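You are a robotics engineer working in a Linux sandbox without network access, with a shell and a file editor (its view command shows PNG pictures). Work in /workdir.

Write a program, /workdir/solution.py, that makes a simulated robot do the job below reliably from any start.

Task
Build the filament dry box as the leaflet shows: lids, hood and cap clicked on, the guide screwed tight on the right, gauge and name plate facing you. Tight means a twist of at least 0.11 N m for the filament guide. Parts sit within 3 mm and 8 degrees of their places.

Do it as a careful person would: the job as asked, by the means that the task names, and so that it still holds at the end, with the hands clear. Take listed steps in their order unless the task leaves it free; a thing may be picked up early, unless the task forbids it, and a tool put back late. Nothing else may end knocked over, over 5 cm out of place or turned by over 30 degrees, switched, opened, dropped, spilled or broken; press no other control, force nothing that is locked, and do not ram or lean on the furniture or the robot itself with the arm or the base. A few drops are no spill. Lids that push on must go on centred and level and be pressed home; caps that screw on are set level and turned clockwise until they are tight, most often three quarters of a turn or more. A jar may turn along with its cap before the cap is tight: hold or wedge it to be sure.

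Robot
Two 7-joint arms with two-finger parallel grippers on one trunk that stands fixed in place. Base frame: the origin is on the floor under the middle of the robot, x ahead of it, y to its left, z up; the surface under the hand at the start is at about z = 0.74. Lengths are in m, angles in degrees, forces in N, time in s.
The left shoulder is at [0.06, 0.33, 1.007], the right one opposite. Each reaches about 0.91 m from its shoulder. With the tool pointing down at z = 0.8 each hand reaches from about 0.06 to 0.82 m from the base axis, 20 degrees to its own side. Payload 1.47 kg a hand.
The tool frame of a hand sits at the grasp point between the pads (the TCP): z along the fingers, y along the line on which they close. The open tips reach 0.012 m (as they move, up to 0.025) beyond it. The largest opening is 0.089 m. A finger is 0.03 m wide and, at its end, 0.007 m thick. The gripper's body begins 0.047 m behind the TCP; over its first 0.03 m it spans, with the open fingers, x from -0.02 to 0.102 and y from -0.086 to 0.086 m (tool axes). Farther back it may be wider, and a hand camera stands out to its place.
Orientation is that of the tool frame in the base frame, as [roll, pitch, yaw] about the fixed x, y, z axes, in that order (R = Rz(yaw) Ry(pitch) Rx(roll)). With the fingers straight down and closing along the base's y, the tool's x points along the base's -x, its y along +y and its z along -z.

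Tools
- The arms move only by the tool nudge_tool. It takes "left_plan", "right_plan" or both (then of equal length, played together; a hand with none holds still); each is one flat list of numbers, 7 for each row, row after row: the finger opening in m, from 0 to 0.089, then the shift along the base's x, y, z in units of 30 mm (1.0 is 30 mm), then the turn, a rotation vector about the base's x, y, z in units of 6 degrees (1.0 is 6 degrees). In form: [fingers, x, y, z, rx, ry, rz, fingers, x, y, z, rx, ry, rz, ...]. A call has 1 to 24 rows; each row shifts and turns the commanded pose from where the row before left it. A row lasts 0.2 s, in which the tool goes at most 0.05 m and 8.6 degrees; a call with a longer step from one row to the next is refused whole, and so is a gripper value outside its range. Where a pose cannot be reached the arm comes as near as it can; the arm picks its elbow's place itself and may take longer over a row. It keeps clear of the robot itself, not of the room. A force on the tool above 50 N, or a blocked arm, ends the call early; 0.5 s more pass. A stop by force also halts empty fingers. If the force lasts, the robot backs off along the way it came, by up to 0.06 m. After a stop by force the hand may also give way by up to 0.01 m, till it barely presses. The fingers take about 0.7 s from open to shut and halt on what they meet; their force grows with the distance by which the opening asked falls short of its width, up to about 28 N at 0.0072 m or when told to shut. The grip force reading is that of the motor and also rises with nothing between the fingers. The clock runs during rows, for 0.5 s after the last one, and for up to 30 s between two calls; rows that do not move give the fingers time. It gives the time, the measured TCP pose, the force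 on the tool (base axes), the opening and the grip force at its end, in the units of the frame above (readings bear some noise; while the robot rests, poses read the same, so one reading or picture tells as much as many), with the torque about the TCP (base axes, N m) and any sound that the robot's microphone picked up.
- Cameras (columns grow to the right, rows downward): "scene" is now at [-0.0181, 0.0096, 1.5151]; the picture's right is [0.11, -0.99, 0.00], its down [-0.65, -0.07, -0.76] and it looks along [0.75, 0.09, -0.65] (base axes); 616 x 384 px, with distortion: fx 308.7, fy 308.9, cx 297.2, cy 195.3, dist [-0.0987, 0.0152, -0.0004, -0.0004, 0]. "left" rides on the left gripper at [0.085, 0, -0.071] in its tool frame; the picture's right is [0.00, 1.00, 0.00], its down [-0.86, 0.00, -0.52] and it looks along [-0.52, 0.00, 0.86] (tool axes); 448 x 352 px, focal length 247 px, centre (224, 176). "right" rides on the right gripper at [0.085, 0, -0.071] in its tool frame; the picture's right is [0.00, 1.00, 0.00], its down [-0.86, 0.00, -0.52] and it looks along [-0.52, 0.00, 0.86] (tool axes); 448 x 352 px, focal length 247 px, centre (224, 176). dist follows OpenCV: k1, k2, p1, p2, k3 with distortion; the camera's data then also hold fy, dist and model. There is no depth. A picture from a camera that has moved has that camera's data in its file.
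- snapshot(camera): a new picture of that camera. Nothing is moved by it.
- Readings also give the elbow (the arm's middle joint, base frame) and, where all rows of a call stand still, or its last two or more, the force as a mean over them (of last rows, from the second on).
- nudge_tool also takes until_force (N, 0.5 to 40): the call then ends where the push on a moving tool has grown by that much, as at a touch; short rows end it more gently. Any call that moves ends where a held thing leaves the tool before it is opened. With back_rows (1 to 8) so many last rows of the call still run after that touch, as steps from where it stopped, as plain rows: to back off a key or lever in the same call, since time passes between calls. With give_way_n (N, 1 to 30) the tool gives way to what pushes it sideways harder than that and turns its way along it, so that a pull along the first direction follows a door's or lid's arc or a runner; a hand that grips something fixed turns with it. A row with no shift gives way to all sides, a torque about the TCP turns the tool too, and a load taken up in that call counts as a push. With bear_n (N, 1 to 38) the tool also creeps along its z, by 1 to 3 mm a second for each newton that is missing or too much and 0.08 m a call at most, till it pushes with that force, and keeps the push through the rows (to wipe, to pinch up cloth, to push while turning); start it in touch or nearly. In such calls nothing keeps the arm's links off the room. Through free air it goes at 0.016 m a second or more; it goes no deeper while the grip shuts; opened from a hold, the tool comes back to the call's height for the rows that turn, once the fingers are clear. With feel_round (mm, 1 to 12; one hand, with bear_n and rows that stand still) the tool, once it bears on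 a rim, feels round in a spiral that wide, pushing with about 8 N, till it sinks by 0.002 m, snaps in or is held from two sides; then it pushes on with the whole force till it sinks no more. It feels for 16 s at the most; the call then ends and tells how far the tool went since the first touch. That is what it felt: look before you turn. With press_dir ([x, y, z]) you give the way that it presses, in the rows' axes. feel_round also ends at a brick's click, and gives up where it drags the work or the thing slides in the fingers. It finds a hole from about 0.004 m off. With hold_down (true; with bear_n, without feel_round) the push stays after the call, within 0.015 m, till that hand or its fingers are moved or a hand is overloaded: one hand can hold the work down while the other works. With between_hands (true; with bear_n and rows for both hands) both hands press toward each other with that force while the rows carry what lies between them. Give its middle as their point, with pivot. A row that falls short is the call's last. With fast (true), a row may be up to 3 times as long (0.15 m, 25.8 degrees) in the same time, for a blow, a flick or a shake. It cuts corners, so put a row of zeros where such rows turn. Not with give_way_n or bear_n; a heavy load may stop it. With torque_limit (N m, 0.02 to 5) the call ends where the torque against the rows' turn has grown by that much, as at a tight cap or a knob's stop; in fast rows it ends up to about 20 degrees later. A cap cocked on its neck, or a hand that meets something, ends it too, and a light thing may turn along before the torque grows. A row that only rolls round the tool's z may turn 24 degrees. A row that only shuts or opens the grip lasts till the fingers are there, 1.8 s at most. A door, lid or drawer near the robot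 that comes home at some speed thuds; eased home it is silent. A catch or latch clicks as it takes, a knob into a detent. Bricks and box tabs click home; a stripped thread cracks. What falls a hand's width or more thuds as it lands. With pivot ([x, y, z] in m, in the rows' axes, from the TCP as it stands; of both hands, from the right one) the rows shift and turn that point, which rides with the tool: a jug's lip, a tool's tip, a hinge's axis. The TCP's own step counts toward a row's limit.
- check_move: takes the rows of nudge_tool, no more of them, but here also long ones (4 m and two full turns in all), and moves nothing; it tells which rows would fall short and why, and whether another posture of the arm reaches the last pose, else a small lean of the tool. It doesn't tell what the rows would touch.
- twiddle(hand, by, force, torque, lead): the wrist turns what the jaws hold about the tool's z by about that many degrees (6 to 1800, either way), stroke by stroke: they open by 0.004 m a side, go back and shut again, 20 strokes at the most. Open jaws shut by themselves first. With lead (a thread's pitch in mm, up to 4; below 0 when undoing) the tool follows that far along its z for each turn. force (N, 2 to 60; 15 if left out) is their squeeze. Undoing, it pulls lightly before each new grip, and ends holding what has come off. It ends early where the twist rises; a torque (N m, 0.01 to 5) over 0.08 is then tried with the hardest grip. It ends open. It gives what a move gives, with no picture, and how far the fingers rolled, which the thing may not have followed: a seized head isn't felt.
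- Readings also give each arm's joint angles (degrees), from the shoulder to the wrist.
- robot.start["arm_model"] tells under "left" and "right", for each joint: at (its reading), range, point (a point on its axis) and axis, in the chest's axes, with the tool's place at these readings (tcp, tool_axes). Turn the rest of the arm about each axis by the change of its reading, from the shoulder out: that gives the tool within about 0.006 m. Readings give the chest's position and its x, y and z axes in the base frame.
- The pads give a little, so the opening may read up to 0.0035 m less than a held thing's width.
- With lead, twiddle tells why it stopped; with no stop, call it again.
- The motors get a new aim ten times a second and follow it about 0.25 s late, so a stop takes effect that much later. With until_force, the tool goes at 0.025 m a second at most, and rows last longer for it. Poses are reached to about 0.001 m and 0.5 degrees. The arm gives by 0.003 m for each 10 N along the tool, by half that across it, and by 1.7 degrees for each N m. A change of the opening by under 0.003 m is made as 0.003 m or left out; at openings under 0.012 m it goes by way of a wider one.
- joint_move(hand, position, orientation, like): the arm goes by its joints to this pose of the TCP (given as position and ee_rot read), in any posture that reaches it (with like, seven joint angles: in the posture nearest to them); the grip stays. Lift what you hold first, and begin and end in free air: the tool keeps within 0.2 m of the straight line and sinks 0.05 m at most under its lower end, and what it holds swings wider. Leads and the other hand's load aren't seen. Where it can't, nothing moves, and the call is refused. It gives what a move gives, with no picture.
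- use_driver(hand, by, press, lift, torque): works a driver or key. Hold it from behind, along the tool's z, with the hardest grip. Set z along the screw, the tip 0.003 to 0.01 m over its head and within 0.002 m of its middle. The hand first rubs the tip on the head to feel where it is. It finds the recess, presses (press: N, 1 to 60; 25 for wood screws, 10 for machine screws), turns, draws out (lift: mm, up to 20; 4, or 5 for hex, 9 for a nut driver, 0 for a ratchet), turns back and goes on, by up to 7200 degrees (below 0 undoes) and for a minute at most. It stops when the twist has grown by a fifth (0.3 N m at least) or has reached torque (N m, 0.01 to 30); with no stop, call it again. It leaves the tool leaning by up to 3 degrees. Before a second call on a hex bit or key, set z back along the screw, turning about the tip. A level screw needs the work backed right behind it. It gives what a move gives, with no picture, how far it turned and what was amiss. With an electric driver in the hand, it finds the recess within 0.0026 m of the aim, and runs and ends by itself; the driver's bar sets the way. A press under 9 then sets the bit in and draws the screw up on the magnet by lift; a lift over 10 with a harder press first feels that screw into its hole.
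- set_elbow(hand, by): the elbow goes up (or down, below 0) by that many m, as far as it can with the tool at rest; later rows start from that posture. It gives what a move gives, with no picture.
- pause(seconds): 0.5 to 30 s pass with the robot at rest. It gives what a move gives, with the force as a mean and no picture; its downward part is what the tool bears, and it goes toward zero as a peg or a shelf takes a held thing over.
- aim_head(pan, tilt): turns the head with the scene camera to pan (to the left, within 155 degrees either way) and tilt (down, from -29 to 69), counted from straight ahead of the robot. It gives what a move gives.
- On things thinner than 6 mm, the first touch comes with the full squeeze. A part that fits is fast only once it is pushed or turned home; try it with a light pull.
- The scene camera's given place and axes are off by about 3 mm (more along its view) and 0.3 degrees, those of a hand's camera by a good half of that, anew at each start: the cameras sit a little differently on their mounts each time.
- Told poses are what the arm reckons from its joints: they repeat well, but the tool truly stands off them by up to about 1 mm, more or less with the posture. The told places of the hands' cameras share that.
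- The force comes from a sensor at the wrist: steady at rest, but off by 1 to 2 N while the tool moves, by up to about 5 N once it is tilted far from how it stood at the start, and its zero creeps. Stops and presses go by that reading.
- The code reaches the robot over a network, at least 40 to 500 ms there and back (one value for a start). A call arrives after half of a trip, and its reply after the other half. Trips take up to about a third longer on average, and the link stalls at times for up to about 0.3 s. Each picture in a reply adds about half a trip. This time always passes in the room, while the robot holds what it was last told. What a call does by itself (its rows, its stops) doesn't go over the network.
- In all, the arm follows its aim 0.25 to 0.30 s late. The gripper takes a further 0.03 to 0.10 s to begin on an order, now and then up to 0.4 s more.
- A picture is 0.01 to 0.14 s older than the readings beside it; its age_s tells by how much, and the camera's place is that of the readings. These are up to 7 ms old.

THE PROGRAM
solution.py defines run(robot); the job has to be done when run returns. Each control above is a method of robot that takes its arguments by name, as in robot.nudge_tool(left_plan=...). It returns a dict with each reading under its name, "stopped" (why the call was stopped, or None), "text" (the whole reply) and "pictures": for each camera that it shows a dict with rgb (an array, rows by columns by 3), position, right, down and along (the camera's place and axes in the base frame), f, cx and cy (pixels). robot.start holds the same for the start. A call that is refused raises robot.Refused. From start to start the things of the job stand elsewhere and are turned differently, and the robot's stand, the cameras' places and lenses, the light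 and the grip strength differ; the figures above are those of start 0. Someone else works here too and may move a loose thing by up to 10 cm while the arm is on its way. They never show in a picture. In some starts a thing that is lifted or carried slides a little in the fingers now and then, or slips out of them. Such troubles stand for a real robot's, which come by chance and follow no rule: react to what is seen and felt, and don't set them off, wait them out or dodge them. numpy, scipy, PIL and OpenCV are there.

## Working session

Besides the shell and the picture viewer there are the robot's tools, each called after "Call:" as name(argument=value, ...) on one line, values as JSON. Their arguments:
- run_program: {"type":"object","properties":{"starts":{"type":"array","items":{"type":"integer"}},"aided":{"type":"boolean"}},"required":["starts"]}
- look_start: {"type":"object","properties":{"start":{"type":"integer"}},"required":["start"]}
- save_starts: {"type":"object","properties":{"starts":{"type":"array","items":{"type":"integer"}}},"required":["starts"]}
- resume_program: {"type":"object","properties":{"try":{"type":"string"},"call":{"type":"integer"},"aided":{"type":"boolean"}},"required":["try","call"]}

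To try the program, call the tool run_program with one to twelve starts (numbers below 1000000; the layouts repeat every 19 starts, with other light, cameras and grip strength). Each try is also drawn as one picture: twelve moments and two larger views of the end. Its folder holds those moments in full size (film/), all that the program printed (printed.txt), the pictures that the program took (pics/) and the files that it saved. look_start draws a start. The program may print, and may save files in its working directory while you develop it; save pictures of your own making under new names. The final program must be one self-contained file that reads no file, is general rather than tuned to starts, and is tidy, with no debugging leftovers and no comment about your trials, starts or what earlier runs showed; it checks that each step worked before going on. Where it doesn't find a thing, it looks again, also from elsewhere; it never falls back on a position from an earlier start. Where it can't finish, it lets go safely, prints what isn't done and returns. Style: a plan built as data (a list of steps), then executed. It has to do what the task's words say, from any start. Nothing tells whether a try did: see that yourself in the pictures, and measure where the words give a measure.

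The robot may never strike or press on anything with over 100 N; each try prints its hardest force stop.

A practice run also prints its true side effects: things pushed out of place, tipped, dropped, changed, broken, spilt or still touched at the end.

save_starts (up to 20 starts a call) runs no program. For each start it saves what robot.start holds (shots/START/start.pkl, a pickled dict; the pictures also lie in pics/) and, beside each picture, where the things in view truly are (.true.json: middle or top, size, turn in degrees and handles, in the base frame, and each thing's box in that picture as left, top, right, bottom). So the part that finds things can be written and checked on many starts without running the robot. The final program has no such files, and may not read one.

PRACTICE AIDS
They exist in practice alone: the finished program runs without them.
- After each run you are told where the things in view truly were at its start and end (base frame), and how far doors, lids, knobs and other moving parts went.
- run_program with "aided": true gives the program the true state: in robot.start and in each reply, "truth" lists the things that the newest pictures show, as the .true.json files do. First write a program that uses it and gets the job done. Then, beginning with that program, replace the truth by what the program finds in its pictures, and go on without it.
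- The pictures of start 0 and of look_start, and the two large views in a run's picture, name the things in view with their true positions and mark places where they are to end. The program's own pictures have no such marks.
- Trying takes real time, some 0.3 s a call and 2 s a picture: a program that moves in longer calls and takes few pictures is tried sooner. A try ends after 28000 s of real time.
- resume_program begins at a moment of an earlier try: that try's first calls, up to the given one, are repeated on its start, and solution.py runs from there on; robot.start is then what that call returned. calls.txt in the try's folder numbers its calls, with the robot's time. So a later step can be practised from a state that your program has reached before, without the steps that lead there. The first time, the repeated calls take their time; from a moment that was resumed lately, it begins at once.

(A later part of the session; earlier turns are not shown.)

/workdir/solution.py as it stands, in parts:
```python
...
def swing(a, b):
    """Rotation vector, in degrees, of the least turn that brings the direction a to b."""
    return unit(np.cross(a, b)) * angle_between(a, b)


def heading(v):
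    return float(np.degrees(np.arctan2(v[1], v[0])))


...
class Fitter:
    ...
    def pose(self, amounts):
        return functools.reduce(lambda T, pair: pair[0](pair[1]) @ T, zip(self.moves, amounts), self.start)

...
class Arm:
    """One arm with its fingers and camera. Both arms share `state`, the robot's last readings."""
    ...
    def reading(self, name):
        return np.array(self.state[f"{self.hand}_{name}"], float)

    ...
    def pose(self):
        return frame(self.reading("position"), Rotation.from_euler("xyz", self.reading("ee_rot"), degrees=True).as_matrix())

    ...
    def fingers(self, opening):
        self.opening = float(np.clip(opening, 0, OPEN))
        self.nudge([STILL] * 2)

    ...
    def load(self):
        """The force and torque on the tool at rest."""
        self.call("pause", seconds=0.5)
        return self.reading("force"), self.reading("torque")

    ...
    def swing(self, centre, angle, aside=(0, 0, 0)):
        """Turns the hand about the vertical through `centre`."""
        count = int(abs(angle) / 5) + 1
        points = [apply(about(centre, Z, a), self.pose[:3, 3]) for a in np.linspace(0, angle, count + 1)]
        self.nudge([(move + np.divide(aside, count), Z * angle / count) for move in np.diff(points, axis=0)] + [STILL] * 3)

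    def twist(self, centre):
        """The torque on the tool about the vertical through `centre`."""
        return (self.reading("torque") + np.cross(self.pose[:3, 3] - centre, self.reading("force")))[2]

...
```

View /tmp/ends.png

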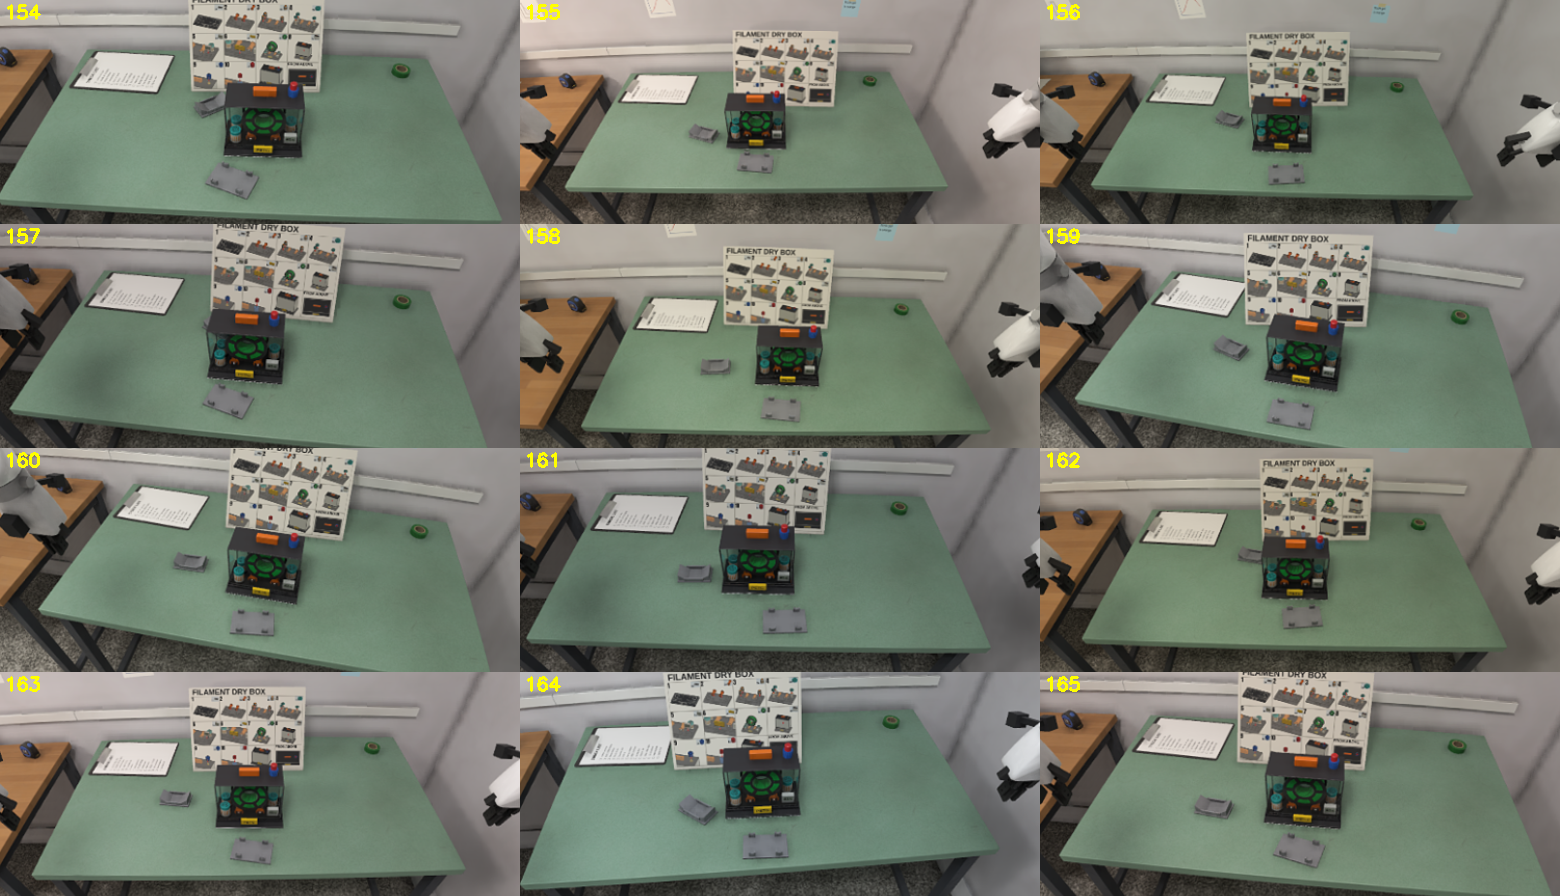

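Call:
run_program(starts=[166,167,168,169,170,171,172])

```text
start 166: the program ran to its end; ended at 1061 s after 622 calls; force stops 0; side effects: none; picture: runs/045_start166/film.png
truly, at the start (base frame, m): spool roller middle [0.546, 0.096, 0.763], turned -99.0 degrees; spool roller middle [0.536, 0.027, 0.763], turned -99.0 degrees; silica gel pot middle [0.706, 0.228, 0.76], turned 69.0 degrees; silica gel pot middle [0.559, 0.351, 0.76], turned -63.0 degrees; silica gel pot middle [0.864, 0.138, 0.76], turned 148.0 degrees; humidity gauge middle [0.478, -0.099, 0.756], turned -81.0 degrees; name plate middle [0.572, -0.041, 0.752], turned 138.0 degrees; sample spool middle [0.797, 0.243, 0.806], turned -103.0 degrees; gel pot lid middle [0.6, 0.245, 0.745], turned -81.0 degrees; gel pot lid middle [0.524, 0.229, 0.745], turned 103.0 degrees; gel pot lid middle [0.508, 0.406, 0.745], turned -175.0 degrees; clear hood middle [0.761, -0.227, 0.789], turned -27.0 degrees; filament guide middle [0.568, -0.231, 0.755], turned 25.0 degrees; dust cap middle [0.521, -0.282, 0.748], turned -77.0 degrees; roller holder middle [0.541, 0.062, 0.751], turned -99.0 degrees; dry box foot middle [0.7, 0.05, 0.756], turned -90.0 degrees
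truly, at the end (base frame, m): spool roller middle [0.708, 0.015, 0.767], turned -91.0 degrees; silica gel pot middle [0.687, 0.126, 0.77], turned -79.0 degrees; silica gel pot middle [0.73, -0.028, 0.77], turned 102.0 degrees; humidity gauge middle [0.682, -0.026, 0.766], turned -91.0 degrees; name plate middle [0.643, 0.05, 0.762], turned -90.0 degrees; sample spool middle [0.708, 0.049, 0.827], turned -91.0 degrees; gel pot lid middle [0.731, 0.126, 0.79], turned -82.0 degrees; gel pot lid middle [0.73, -0.028, 0.79], turned 88.0 degrees; gel pot lid middle [0.687, 0.126, 0.79], turned 155.0 degrees; clear hood middle [0.709, 0.049, 0.836], turned -91.0 degrees; filament guide middle [0.708, -0.023, 0.917], turned 39.0 degrees; dust cap middle [0.708, -0.023, 0.932], turned -47.0 degrees
the lid clicked
the lid clicked
the lid clicked
the hood clicked
the guide is tight at 0.32 N m
the cap clicked

start 167: the program ran to its end; ended at 1065 s after 628 calls; force stops 0; side effects: none; picture: runs/045_start167/film.png
truly, at the start (base frame, m): spool roller middle [0.525, -0.145, 0.763], turned -93.0 degrees; spool roller middle [0.521, -0.215, 0.763], turned -93.0 degrees; silica gel pot middle [0.814, 0.253, 0.76], turned -34.0 degrees; silica gel pot middle [0.585, 0.131, 0.76], turned -74.0 degrees; silica gel pot middle [0.687, 0.281, 0.76], turned -176.0 degrees; humidity gauge middle [0.593, -0.228, 0.756], turned -104.0 degrees; name plate middle [0.55, -0.284, 0.752], turned -117.0 degrees; sample spool middle [0.826, 0.093, 0.806], turned -61.0 degrees; gel pot lid middle [0.558, 0.073, 0.745], turned -20.0 degrees; gel pot lid middle [0.674, 0.102, 0.745], turned -45.0 degrees; gel pot lid middle [0.551, 0.189, 0.745], turned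 -89.0 degrees; clear hood middle [0.761, -0.362, 0.789], turned -68.0 degrees; filament guide middle [0.551, -0.342, 0.755], turned -26.0 degrees; dust cap middle [0.713, -0.572, 0.748], turned 15.0 degrees; roller holder middle [0.523, -0.179, 0.751], turned -93.0 degrees; dry box foot middle [0.7, -0.1, 0.756], turned -90.0 degrees
truly, at the end (base frame, m): spool roller middle [0.708, -0.067, 0.767], turned -91.0 degrees; spool roller middle [0.707, -0.136, 0.767], turned -91.0 degrees; silica gel pot middle [0.729, -0.179, 0.77], turned -64.0 degrees; silica gel pot middle [0.731, -0.024, 0.77], turned -90.0 degrees; silica gel pot middle [0.687, -0.024, 0.77], turned 155.0 degrees; humidity gauge middle [0.681, -0.176, 0.766], turned -91.0 degrees; name plate middle [0.642, -0.101, 0.762], turned -91.0 degrees; sample spool middle [0.708, -0.101, 0.827], turned -91.0 degrees; gel pot lid middle [0.729, -0.179, 0.79], turned -50.0 degrees; gel pot lid middle [0.731, -0.024, 0.79], turned -46.0 degrees; gel pot lid middle [0.687, -0.024, 0.79], turned -105.0 degrees; clear hood middle [0.708, -0.101, 0.836], turned -91.0 degrees; filament guide middle [0.707, -0.173, 0.917], turned -11.0 degrees; dust cap middle [0.707, -0.173, 0.932], turned 44.0 degrees
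the lid clicked
the lid clicked
the lid clicked
the hood clicked
the guide is tight at 0.37 N m
the cap clicked

start 168: the program ran to its end; ended at 1988 s after 949 calls; force stops 0; side effects: none; picture: runs/045_start168/film.png
truly, at the start (base frame, m): spool roller middle [0.622, 0.118, 0.763], turned -95.0 degrees; spool roller middle [0.617, 0.048, 0.763], turned -95.0 degrees; silica gel pot middle [0.638, -0.023, 0.76], turned -104.0 degrees; silica gel pot middle [0.576, 0.374, 0.76], turned -8.0 degrees; silica gel pot middle [0.723, 0.473, 0.76], turned 18.0 degrees; humidity gauge middle [0.564, -0.035, 0.756], turned -55.0 degrees; name plate middle [0.631, -0.105, 0.752], turned -10.0 degrees; sample spool middle [0.841, 0.287, 0.806], turned -59.0 degrees; gel pot lid middle [0.637, 0.2, 0.745], turned 133.0 degrees; gel pot lid middle [0.577, 0.202, 0.745], turned 46.0 degrees; gel pot lid middle [0.579, 0.437, 0.745], turned -16.0 degrees; clear hood middle [0.801, -0.266, 0.789], turned -1.0 degrees; filament guide middle [0.626, -0.229, 0.755], turned -58.0 degrees; dust cap middle [0.577, -0.266, 0.748], turned 147.0 degrees; roller holder middle [0.619, 0.084, 0.751], turned -95.0 degrees
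truly, at the end (base frame, m): spool roller middle [0.761, 0.084, 0.767], turned -90.0 degrees; spool roller middle [0.76, 0.015, 0.767], turned -90.0 degrees; silica gel pot middle [0.783, 0.126, 0.77], turned -89.0 degrees; silica gel pot middle [0.782, -0.028, 0.77], turned -38.0 degrees; silica gel pot middle [0.739, 0.126, 0.77], turned -12.0 degrees; humidity gauge middle [0.734, -0.026, 0.766], turned -91.0 degrees; name plate middle [0.695, 0.05, 0.762], turned -90.0 degrees; sample spool middle [0.761, 0.049, 0.827], turned -90.0 degrees; gel pot lid middle [0.783, 0.126, 0.79], turned 132.0 degrees; gel pot lid middle [0.782, -0.028, 0.79], turned 15.0 degrees; gel pot lid middle [0.739, 0.126, 0.79], turned -46.0 degrees; clear hood middle [0.76, 0.049, 0.836], turned -90.0 degrees; filament guide middle [0.76, -0.023, 0.921], turned -139.0 degrees; dust cap middle [0.593, -0.206, 0.749], turned 90.0 degrees
the lid clicked
the lid clicked
the lid clicked
the hood clicked
the guide is tight at 0.24 N m
the cap does not go into its place; looking again
the cap does not go into its place; looking again
the cap does not stay in one place; looking again
the guide is not where it was; looking again
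the guide is not where it was; looking again
the guide is not where it was; looking again
the guide is not where it was; looking again
not done: place the cap
not done: click the cap

start 169: the program ran to its end; ended at 2445 s after 1222 calls; force stops 0; side effects: none; picture: runs/045_start169/film.png
truly, at the start (base frame, m): spool roller middle [0.552, 0.056, 0.763], turned -81.0 degrees; spool roller middle [0.564, -0.013, 0.763], turned -81.0 degrees; silica gel pot middle [0.857, 0.201, 0.76], turned 131.0 degrees; silica gel pot middle [0.535, 0.281, 0.76], turned 81.0 degrees; silica gel pot middle [0.506, 0.35, 0.76], turned 90.0 degrees; humidity gauge middle [0.559, -0.107, 0.756], turned -34.0 degrees; name plate middle [0.631, -0.149, 0.752], turned 68.0 degrees; sample spool middle [0.704, 0.25, 0.806], turned -81.0 degrees; gel pot lid middle [0.551, 0.157, 0.745], turned 77.0 degrees; gel pot lid middle [0.595, 0.215, 0.745], turned 98.0 degrees; gel pot lid middle [0.635, 0.38, 0.745], turned -144.0 degrees; clear hood middle [0.806, -0.208, 0.826], turned -115.0 degrees; filament guide middle [0.557, -0.285, 0.755], turned 19.0 degrees; dust cap middle [0.599, -0.375, 0.748], turned 82.0 degrees; roller holder middle [0.558, 0.023, 0.751], turned -81.0 degrees; spool holder middle [0.704, 0.25, 0.753], turned -81.0 degrees
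truly, at the end (base frame, m): spool roller middle [0.709, 0.084, 0.767], turned -91.0 degrees; spool roller middle [0.708, 0.015, 0.767], turned -91.0 degrees; silica gel pot middle [0.73, -0.028, 0.77], turned -158.0 degrees; silica gel pot middle [0.688, 0.126, 0.77], turned 44.0 degrees; humidity gauge middle [0.682, -0.025, 0.766], turned -91.0 degrees; name plate middle [0.643, 0.051, 0.762], turned -91.0 degrees; sample spool middle [0.709, 0.05, 0.827], turned -91.0 degrees; gel pot lid middle [0.73, -0.028, 0.79], turned 62.0 degrees; gel pot lid middle [0.731, 0.126, 0.79], turned 111.0 degrees; gel pot lid middle [0.688, 0.126, 0.79], turned -159.0 degrees; clear hood middle [0.709, 0.05, 0.836], turned -91.0 degrees; filament guide middle [0.708, -0.022, 0.917], turned 34.0 degrees; dust cap middle [0.708, -0.022, 0.932], turned 111.0 degrees
the right arm was stopped in row 13 (right hand): the held thing left the tool; the commanded pose is now the measured one; looking again
the lid clicked
the lid clicked
the lid clicked
the left arm was stopped in row 7 (left hand): the held thing left the tool; the commanded pose is now the measured one; looking again
the spool slipped out; looking again
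no way to bring the roller to its place; looking again
the roller is not to be made out; looking again
no way to bring the roller to its place; looking again
the roller does not go into its place; looking again
the hood clicked
the guide is tight at 0.47 N m
the cap clicked

start 170: the program ran to its end; ended at 1203 s after 706 calls; force stops 0; side effects: none; picture: runs/045_start170/film.png
truly, at the start (base frame, m): spool roller middle [0.603, 0.101, 0.763], turned -91.0 degrees; spool roller middle [0.602, 0.031, 0.763], turned -91.0 degrees; silica gel pot middle [0.655, 0.386, 0.76], turned 57.0 degrees; silica gel pot middle [0.712, 0.519, 0.76], turned 14.0 degrees; silica gel pot middle [0.848, 0.4, 0.76], turned -18.0 degrees; humidity gauge middle [0.553, -0.094, 0.756], turned 44.0 degrees; name plate middle [0.566, -0.169, 0.752], turned -14.0 degrees; sample spool middle [0.707, 0.256, 0.806], turned -112.0 degrees; gel pot lid middle [0.602, 0.182, 0.745], turned 26.0 degrees; gel pot lid middle [0.559, 0.243, 0.745], turned 77.0 degrees; gel pot lid middle [0.622, 0.311, 0.745], turned -44.0 degrees; clear hood middle [0.792, -0.271, 0.789], turned 46.0 degrees; filament guide middle [0.616, -0.255, 0.755], turned -93.0 degrees; dust cap middle [0.606, -0.316, 0.748], turned 119.0 degrees; roller holder middle [0.603, 0.067, 0.751], turned -91.0 degrees; spool holder middle [0.707, 0.256, 0.753], turned -112.0 degrees
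truly, at the end (base frame, m): spool roller middle [0.761, 0.082, 0.767], turned -90.0 degrees; spool roller middle [0.76, 0.014, 0.767], turned -90.0 degrees; silica gel pot middle [0.782, -0.029, 0.77], turned -9.0 degrees; silica gel pot middle [0.738, 0.125, 0.77], turned -16.0 degrees; humidity gauge middle [0.734, -0.026, 0.766], turned -90.0 degrees; name plate middle [0.694, 0.049, 0.762], turned -90.0 degrees; sample spool middle [0.76, 0.048, 0.828], turned -90.0 degrees; gel pot lid middle [0.782, 0.125, 0.79], turned 25.0 degrees; gel pot lid middle [0.782, -0.029, 0.79], turned 47.0 degrees; gel pot lid middle [0.738, 0.125, 0.79], turned -88.0 degrees; clear hood middle [0.76, 0.048, 0.836], turned -90.0 degrees; filament guide middle [0.76, -0.024, 0.917], turned -79.0 degrees; dust cap middle [0.76, -0.024, 0.932], turned 149.0 degrees
the pot is not where it was; looking again
the lid clicked
the lid clicked
the lid clicked
the hood clicked
the guide is tight at 0.37 N m
the cap clicked

start 171: the program ran to its end; ended at 1108 s after 637 calls; force stops 0; side effects: none; picture: runs/045_start171/film.png
truly, at the start (base frame, m): spool roller middle [0.478, 0.131, 0.763], turned -95.0 degrees; spool roller middle [0.473, 0.061, 0.763], turned -95.0 degrees; silica gel pot middle [0.621, 0.263, 0.76], turned 141.0 degrees; silica gel pot middle [0.621, 0.355, 0.76], turned 167.0 degrees; silica gel pot middle [0.776, -0.013, 0.76], turned 50.0 degrees; humidity gauge middle [0.479, -0.017, 0.756], turned 158.0 degrees; name plate middle [0.471, -0.158, 0.752], turned 4.0 degrees; sample spool middle [0.73, 0.197, 0.806], turned -74.0 degrees; gel pot lid middle [0.514, 0.253, 0.745], turned -49.0 degrees; gel pot lid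 middle [0.514, 0.312, 0.745], turned -88.0 degrees; gel pot lid middle [0.484, 0.386, 0.745], turned -168.0 degrees; clear hood middle [0.72, -0.271, 0.789], turned 43.0 degrees; filament guide middle [0.47, -0.269, 0.755], turned -162.0 degrees; dust cap middle [0.521, -0.264, 0.748], turned -90.0 degrees; roller holder middle [0.476, 0.097, 0.751], turned -95.0 degrees; dry box foot middle [0.65, 0.0, 0.756], turned -90.0 degrees
truly, at the end (base frame, m): spool roller middle [0.658, -0.035, 0.767], turned -90.0 degrees; spool roller middle [0.659, 0.034, 0.767], turned -90.0 degrees; silica gel pot middle [0.681, -0.078, 0.77], turned 111.0 degrees; silica gel pot middle [0.638, 0.076, 0.77], turned 137.0 degrees; humidity gauge middle [0.633, -0.076, 0.766], turned -90.0 degrees; name plate middle [0.593, -0.001, 0.762], turned -90.0 degrees; sample spool middle [0.659, -0.001, 0.827], turned -90.0 degrees; gel pot lid middle [0.682, 0.076, 0.79], turned -79.0 degrees; gel pot lid middle [0.681, -0.078, 0.79], turned -133.0 degrees; gel pot lid middle [0.638, 0.076, 0.79], turned 147.0 degrees; clear hood middle [0.659, -0.001, 0.836], turned -90.0 degrees; filament guide middle [0.659, -0.073, 0.917], turned -132.0 degrees; dust cap middle [0.659, -0.073, 0.932], turned -75.0 degrees
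the lid clicked
the lid clicked
the lid clicked
the hood clicked
the guide is tight at 0.32 N m
the cap clicked

start 172: the program ran to its end; ended at 1163 s after 623 calls; force stops 0; side effects: none; picture: runs/045_start172/film.png
truly, at the start (base frame, m): spool roller middle [0.669, -0.003, 0.763], turned -87.0 degrees; spool roller middle [0.673, -0.073, 0.763], turned -87.0 degrees; silica gel pot middle [0.609, 0.086, 0.76], turned -112.0 degrees; silica gel pot middle [0.617, 0.255, 0.76], turned -105.0 degrees; silica gel pot middle [0.773, 0.286, 0.76], turned -153.0 degrees; humidity gauge middle [0.634, -0.16, 0.756], turned 59.0 degrees; name plate middle [0.746, -0.262, 0.752], turned 160.0 degrees; sample spool middle [0.768, 0.134, 0.806], turned -110.0 degrees; gel pot lid middle [0.596, 0.031, 0.745], turned 177.0 degrees; gel pot lid middle [0.69, 0.097, 0.745], turned -176.0 degrees; gel pot lid middle [0.62, 0.144, 0.745], turned 84.0 degrees; clear hood middle [0.857, -0.373, 0.826], turned -97.0 degrees; filament guide middle [0.666, -0.244, 0.755], turned 90.0 degrees; dust cap middle [0.647, -0.289, 0.748], turned -105.0 degrees; roller holder middle [0.671, -0.037, 0.751], turned -87.0 degrees; dry box foot middle [0.8, -0.1, 0.756], turned -90.0 degrees
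truly, at the end (base frame, m): spool roller middle [0.808, -0.136, 0.767], turned -91.0 degrees; spool roller middle [0.808, -0.067, 0.767], turned -91.0 degrees; silica gel pot middle [0.831, -0.025, 0.77], turned -129.0 degrees; silica gel pot middle [0.787, -0.024, 0.77], turned -135.0 degrees; silica gel pot middle [0.828, -0.179, 0.77], turned 177.0 degrees; humidity gauge middle [0.78, -0.176, 0.766], turned -92.0 degrees; name plate middle [0.742, -0.1, 0.762], turned -91.0 degrees; sample spool middle [0.808, -0.101, 0.827], turned -91.0 degrees; gel pot lid middle [0.828, -0.179, 0.79], turned 160.0 degrees; gel pot lid middle [0.831, -0.025, 0.79], turned 168.0 degrees; gel pot lid middle [0.787, -0.024, 0.79], turned 68.0 degrees; clear hood middle [0.808, -0.101, 0.836], turned -91.0 degrees; filament guide middle [0.806, -0.173, 0.917], turned 89.0 degrees; dust cap middle [0.806, -0.173, 0.932], turned -90.0 degrees
the lid clicked
the lid clicked
the lid clicked
the hood clicked
the guide is tight at 0.35 N m
the cap clicked
```

```bash
cd /workdir && r=runs/045_start168 && awk '{print $1,$2,$4}' $r/calls.txt | awk '$1>=380 && $1<=560 {printf "%s:%s:%s ", $1,$2,substr($3,1,2)} END{print ""}' | fold -w 200; ls $r/pics | grep png | awk -F_ '$1>=380 && $1<=620' | tr '\n' ' '; ls $r/film
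```

```text
380:722.7:nu 381:724.0:pa 382:726.3:nu 383:727.5:pa 384:728.9:nu 385:731.1:nu 386:731.4:sn 387:733.5:nu 388:736.5:jo 389:739.4:jo 390:742.0:nu 391:742.2:sn 392:745.7:nu 393:749.1:nu 394:749.3:sn 395:7
50.9:nu 396:752.2:pa 397:753.6:nu 398:755.3:nu 399:757.1:nu 400:758.9:nu 401:761.5:nu 402:763.3:nu 403:765.1:nu 404:766.9:nu 405:768.5:nu 406:770.1:nu 407:771.7:nu 408:773.3:nu 409:774.9:nu 410:776.5:
nu 411:778.1:nu 412:779.7:nu 413:781.4:nu 414:783.0:nu 415:784.6:nu 416:786.1:nu 417:787.7:nu 418:789.3:nu 419:791.5:nu 420:793.3:nu 421:793.5:sn 422:795.6:nu 423:799.1:jo 424:802.5:jo 425:806.1:nu 42
6:806.4:sn 427:808.6:nu 428:812.4:nu 429:812.6:sn 430:814.2:nu 431:815.8:nu 432:821.7:nu 433:823.3:nu 434:825.1:nu 435:825.3:sn 436:827.3:nu 437:828.5:pa 438:831.2:nu 439:832.4:pa 440:835.6:nu 441:838
.8:nu 442:842.0:nu 443:845.2:nu 444:847.0:nu 445:848.8:nu 446:849.0:sn 447:851.0:nu 448:852.4:nu 449:853.6:pa 450:855.0:nu 451:856.2:pa 452:859.4:nu 453:860.8:nu 454:862.0:pa 455:865.1:nu 456:868.4:nu
 457:871.5:nu 458:873.3:nu 459:875.1:nu 460:875.3:sn 461:877.3:nu 462:878.5:pa 463:880.4:nu 464:881.7:pa 465:884.9:nu 466:888.0:nu 467:891.2:nu 468:894.4:nu 469:896.2:nu 470:898.0:nu 471:898.2:sn 472:
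900.1:nu 473:901.4:pa 474:903.4:nu 475:904.6:pa 476:907.8:nu 477:911.0:nu 478:914.2:nu 479:917.3:nu 480:919.1:nu 481:925.9:nu 482:928.5:nu 483:928.7:sn 484:930.4:nu 485:931.6:pa 486:934.0:nu 487:935.2
:pa 488:936.8:nu 489:939.0:nu 490:941.6:nu 491:944.1:nu 492:946.5:jo 493:948.1:nu 494:948.4:sn 495:951.9:nu 496:952.1:sn 497:955.3:nu 498:955.5:sn 499:958.6:jo 500:961.0:nu 501:961.2:sn 502:964.2:nu 5
03:964.4:sn 504:967.1:jo 505:970.7:nu 506:970.9:sn 507:973.6:nu 508:973.9:sn 509:977.0:nu 510:977.2:sn 511:979.5:jo 512:981.1:nu 513:981.4:sn 514:984.3:nu 515:984.5:sn 516:987.2:jo 517:987.4:sn 518:99
6.9:jo 519:999.7:nu 520:999.9:sn 521:1003.2:nu 522:1003.4:sn 523:1005.8:nu 524:1009.1:jo 525:1011.9:nu 526:1012.1:sn 527:1015.0:nu 528:1017.2:jo 529:1019.8:nu 530:1020.0:sn 531:1025.2:nu 532:1027.1:jo
 533:1029.7:jo 534:1032.5:nu 535:1032.7:sn 536:1034.8:nu 537:1038.6:nu 538:1039.0:sn 539:1040.6:nu 540:1042.4:nu 541:1048.2:nu 542:1049.8:nu 543:1051.6:nu 544:1051.8:sn 545:1053.7:nu 546:1054.9:pa 547
:1057.0:nu 548:1058.2:pa 549:1061.4:nu 550:1062.8:nu 551:1064.0:pa 552:1067.2:nu 553:1070.4:nu 554:1073.6:nu 555:1075.4:nu 556:1077.2:nu 557:1077.4:sn 558:1079.3:nu 559:1080.7:nu 560:1082.0:pa 
382_left.png 387_left.png 394_left.png 397_left.png 417_left.png 421_left.png 426_left.png 433_left.png 438_right.png 442_right.png 470_right.png 475_left.png 478_left.png 484_left.png 496_left.png 511_left.png 522_left.png 535_left.png 546_left.png 548_left.png 550_left.png 553_left.png 555_left.png 558_right.png 560_right.png 563_right.png 566_right.png 568_right.png 570_scene.png 573_right.png 575_right.png 579_right.png 583_right.png 588_left.png 591_left.png 598_left.png 611_left.png 00_0s.png
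01_49s.png
02_132s.png
03_215s.png
04_335s.png
05_513s.png
06_786s.png
07_977s.png
08_1155s.png
09_1380s.png
10_1642s.png
11_1988s.png
```

View /workdir/runs/045_start168/film.png

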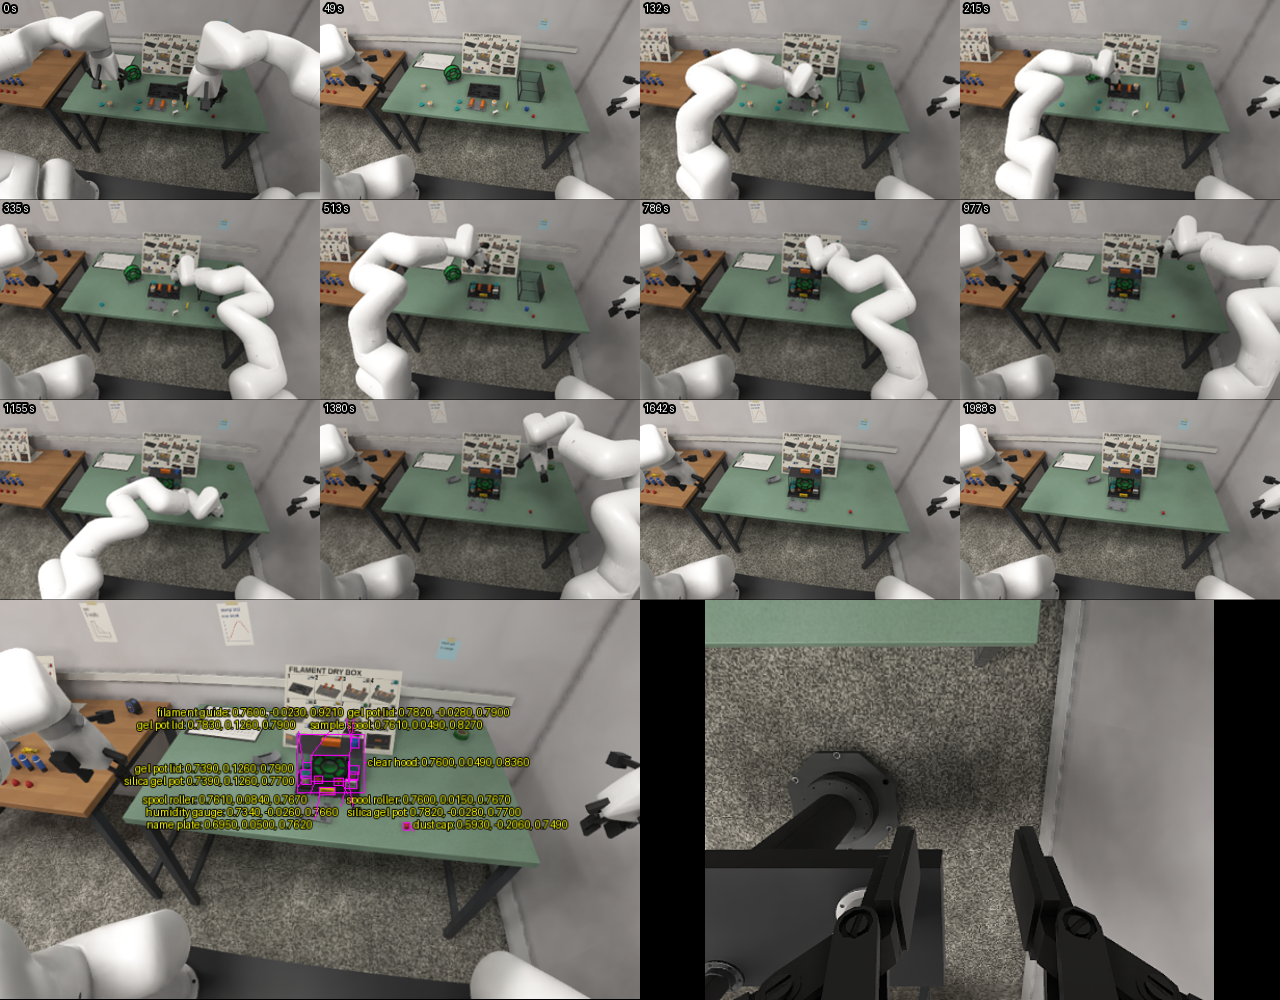

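```bash
cd /workdir && python3 - <<'EOF'
import glob,cv2,numpy as np
r='runs/045_start168/'
calls=[l.split() for l in open(r+'calls.txt')]; sn=[int(c[0]) for c in calls if c[3]=='snapshot']
pics=[p for p in sorted(glob.glob(r+'pics/*.png'),key=lambda p:int(p.split('/')[-1].split('_')[0])) if '/000_' not in p]
print(len(sn),len(pics)); m=dict(zip(sn,pics)); ims=[]
for n in [n for n in sn if 365<=n<=446]:
    im=cv2.imread(m[n]); im=(255*(im/255.)**0.7).astype(np.uint8); cv2.putText(im,f'{n} '+m[n][-13:],(4,18),0,0.6,(0,255,255),2); ims.append(im); print(n,m[n])
ims=ims[:12]; ims+=[0*ims[0]]*(-len(ims)%3)
cv2.imwrite('/tmp/s.png',np.vstack([np.hstack(ims[i:i+3]) for i in range(0,len(ims),3)]))
EOF
```

```text
209 209
371 runs/045_start168/pics/417_left.png
374 runs/045_start168/pics/421_left.png
379 runs/045_start168/pics/426_left.png
386 runs/045_start168/pics/433_left.png
391 runs/045_start168/pics/438_right.png
394 runs/045_start168/pics/442_right.png
421 runs/045_start168/pics/470_right.png
426 runs/045_start168/pics/475_left.png
429 runs/045_start168/pics/478_left.png
435 runs/045_start168/pics/484_left.png
446 runs/045_start168/pics/496_left.png
```

View /tmp/s.png

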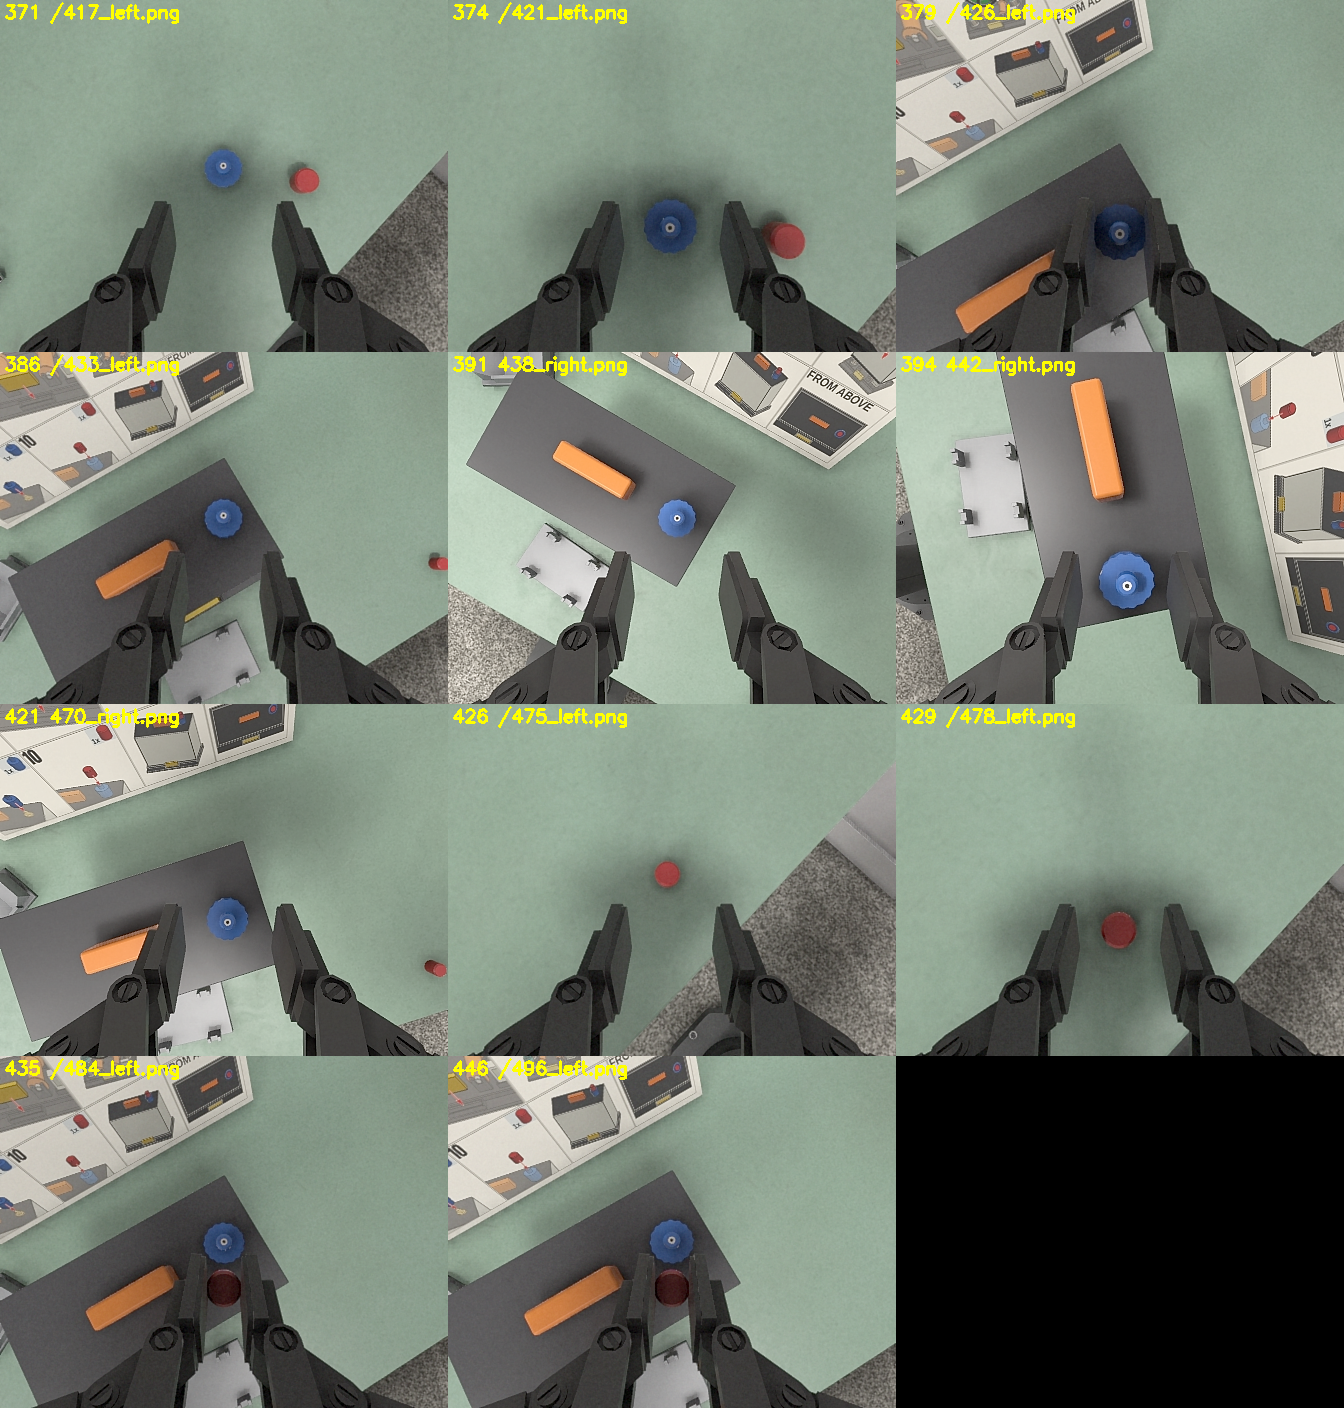

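```bash
cd /workdir && cat > dev/t168.py <<'EOF'

np.set_printoptions(precision=3,suppress=True,linewidth=200)
def run(robot):
    f=open('log.txt','w',buffering=1)
    def P(*a): print(*a,file=f)
    arm=Arm(robot,'right',dict(robot.start),np.array([0.06,-0.33,1.007])); arm.opening=0.014
    def truth():
        r=robot.snapshot(camera='right'); t=[t for t in r['truth'] if t['name']=='filament guide'][0]
        P('  truth',{k:v for k,v in t.items() if k not in('box','handles','size')}); return np.array(t['centre'] if 'centre' in t else t['middle'])
    def show(w): P(w,'p',arm.pose[:3,3]*1000,'z',arm.pose[:3,2],'head',round(heading(arm.pose[:3,0])),'F',arm.reading('force'),'M',arm.reading('torque'),'tw %.3f'%arm.twist(c),'g',arm.gap,arm.reading('finger_force'))
    c=truth(); show('start'); arm.load(); show('gripped')
    arm.fingers(0.046); arm.load(); show('free'); c=truth()
    for stroke in range(4):
        for k in range(4):
            arm.swing(c,24); show(' back')
        F0=arm.load()[0]; t0=arm.twist(c); show('zero'); arm.fingers(0.014); show('grip')
        for k in range(11):
            arm.swing(c,-96/11,0.00012*(arm.reading('force')-F0)); show('  turn %.3f'%(arm.twist(c)-t0))
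            if arm.twist(c)-t0>0.4: break
        arm.fingers(0.046); arm.load(); show('free'); c=truth()
        if k<10: break
EOF
cat src/*.py dev/t168.py > solution.py; python3 -m py_compile solution.py; sed -n 416,420p runs/045_start168/calls.txt; python3 -c "
import json,glob; print(json.load(open(glob.glob('/workdir/shots/*/pics/*.true.json')[0])))" | cut -c1-500
```

```text
416 786.1 s nudge_tool
417 787.7 s nudge_tool
418 789.3 s nudge_tool
419 791.5 s nudge_tool
420 793.3 s nudge_tool
{'time_s': 0.0, 'things': [{'name': 'spool roller', 'centre': [0.619, 0.083, 0.763], 'size': [0.028, 0.028, 0.068], 'yaw': -96.0, 'tilt': 90, 'foot_top_z': [0.746, 0.779], 'box': [275, 187, 287, 205]}, {'name': 'spool roller', 'centre': [0.612, 0.013, 0.763], 'size': [0.028, 0.028, 0.068], 'yaw': -96.0, 'tilt': 90, 'foot_top_z': [0.746, 0.779], 'box': [297, 190, 309, 208]}, {'name': 'silica gel pot', 'centre': [0.693, 0.389, 0.76], 'size': [0.03, 0.03, 0.04], 'yaw': 37.0, 'tilt': 0, 'foot_top_z'
```

Call:
resume_program(try="045_start168", call=418, aided=true)

```text
start 168: the program ran to its end; ended at 937 s after 85 calls; force stops 0; side effects: none; picture: runs/046_start168/film.png
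truly, at the start (base frame, m): spool roller middle [0.622, 0.118, 0.763], turned -95.0 degrees; spool roller middle [0.617, 0.048, 0.763], turned -95.0 degrees; silica gel pot middle [0.638, -0.023, 0.76], turned -104.0 degrees; silica gel pot middle [0.576, 0.374, 0.76], turned -8.0 degrees; silica gel pot middle [0.723, 0.473, 0.76], turned 18.0 degrees; humidity gauge middle [0.564, -0.035, 0.756], turned -55.0 degrees; name plate middle [0.631, -0.105, 0.752], turned -10.0 degrees; sample spool middle [0.841, 0.287, 0.806], turned -59.0 degrees; gel pot lid middle [0.637, 0.2, 0.745], turned 133.0 degrees; gel pot lid middle [0.577, 0.202, 0.745], turned 46.0 degrees; gel pot lid middle [0.579, 0.437, 0.745], turned -16.0 degrees; clear hood middle [0.801, -0.266, 0.789], turned -1.0 degrees; filament guide middle [0.626, -0.229, 0.755], turned -58.0 degrees; dust cap middle [0.577, -0.266, 0.748], turned 147.0 degrees; roller holder middle [0.619, 0.084, 0.751], turned -95.0 degrees
truly, at the end (base frame, m): spool roller middle [0.761, 0.084, 0.767], turned -90.0 degrees; spool roller middle [0.76, 0.015, 0.767], turned -90.0 degrees; silica gel pot middle [0.783, 0.126, 0.77], turned -90.0 degrees; silica gel pot middle [0.782, -0.029, 0.77], turned -38.0 degrees; silica gel pot middle [0.739, 0.126, 0.77], turned -12.0 degrees; humidity gauge middle [0.734, -0.026, 0.766], turned -91.0 degrees; name plate middle [0.695, 0.05, 0.762], turned -90.0 degrees; sample spool middle [0.76, 0.049, 0.827], turned -90.0 degrees; gel pot lid middle [0.783, 0.126, 0.79], turned 132.0 degrees; gel pot lid middle [0.782, -0.029, 0.79], turned 15.0 degrees; gel pot lid middle [0.739, 0.126, 0.79], turned -46.0 degrees; clear hood middle [0.76, 0.049, 0.836], turned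 -90.0 degrees; filament guide middle [0.76, -0.023, 0.92], turned -164.0 degrees; dry box foot middle [0.75, 0.049, 0.756], turned -90.0 degrees; roller holder middle [0.62, 0.083, 0.751], turned -95.0 degrees; dry box leaflet middle [1.028, 0.036, 0.873], turned -89.0 degrees
```

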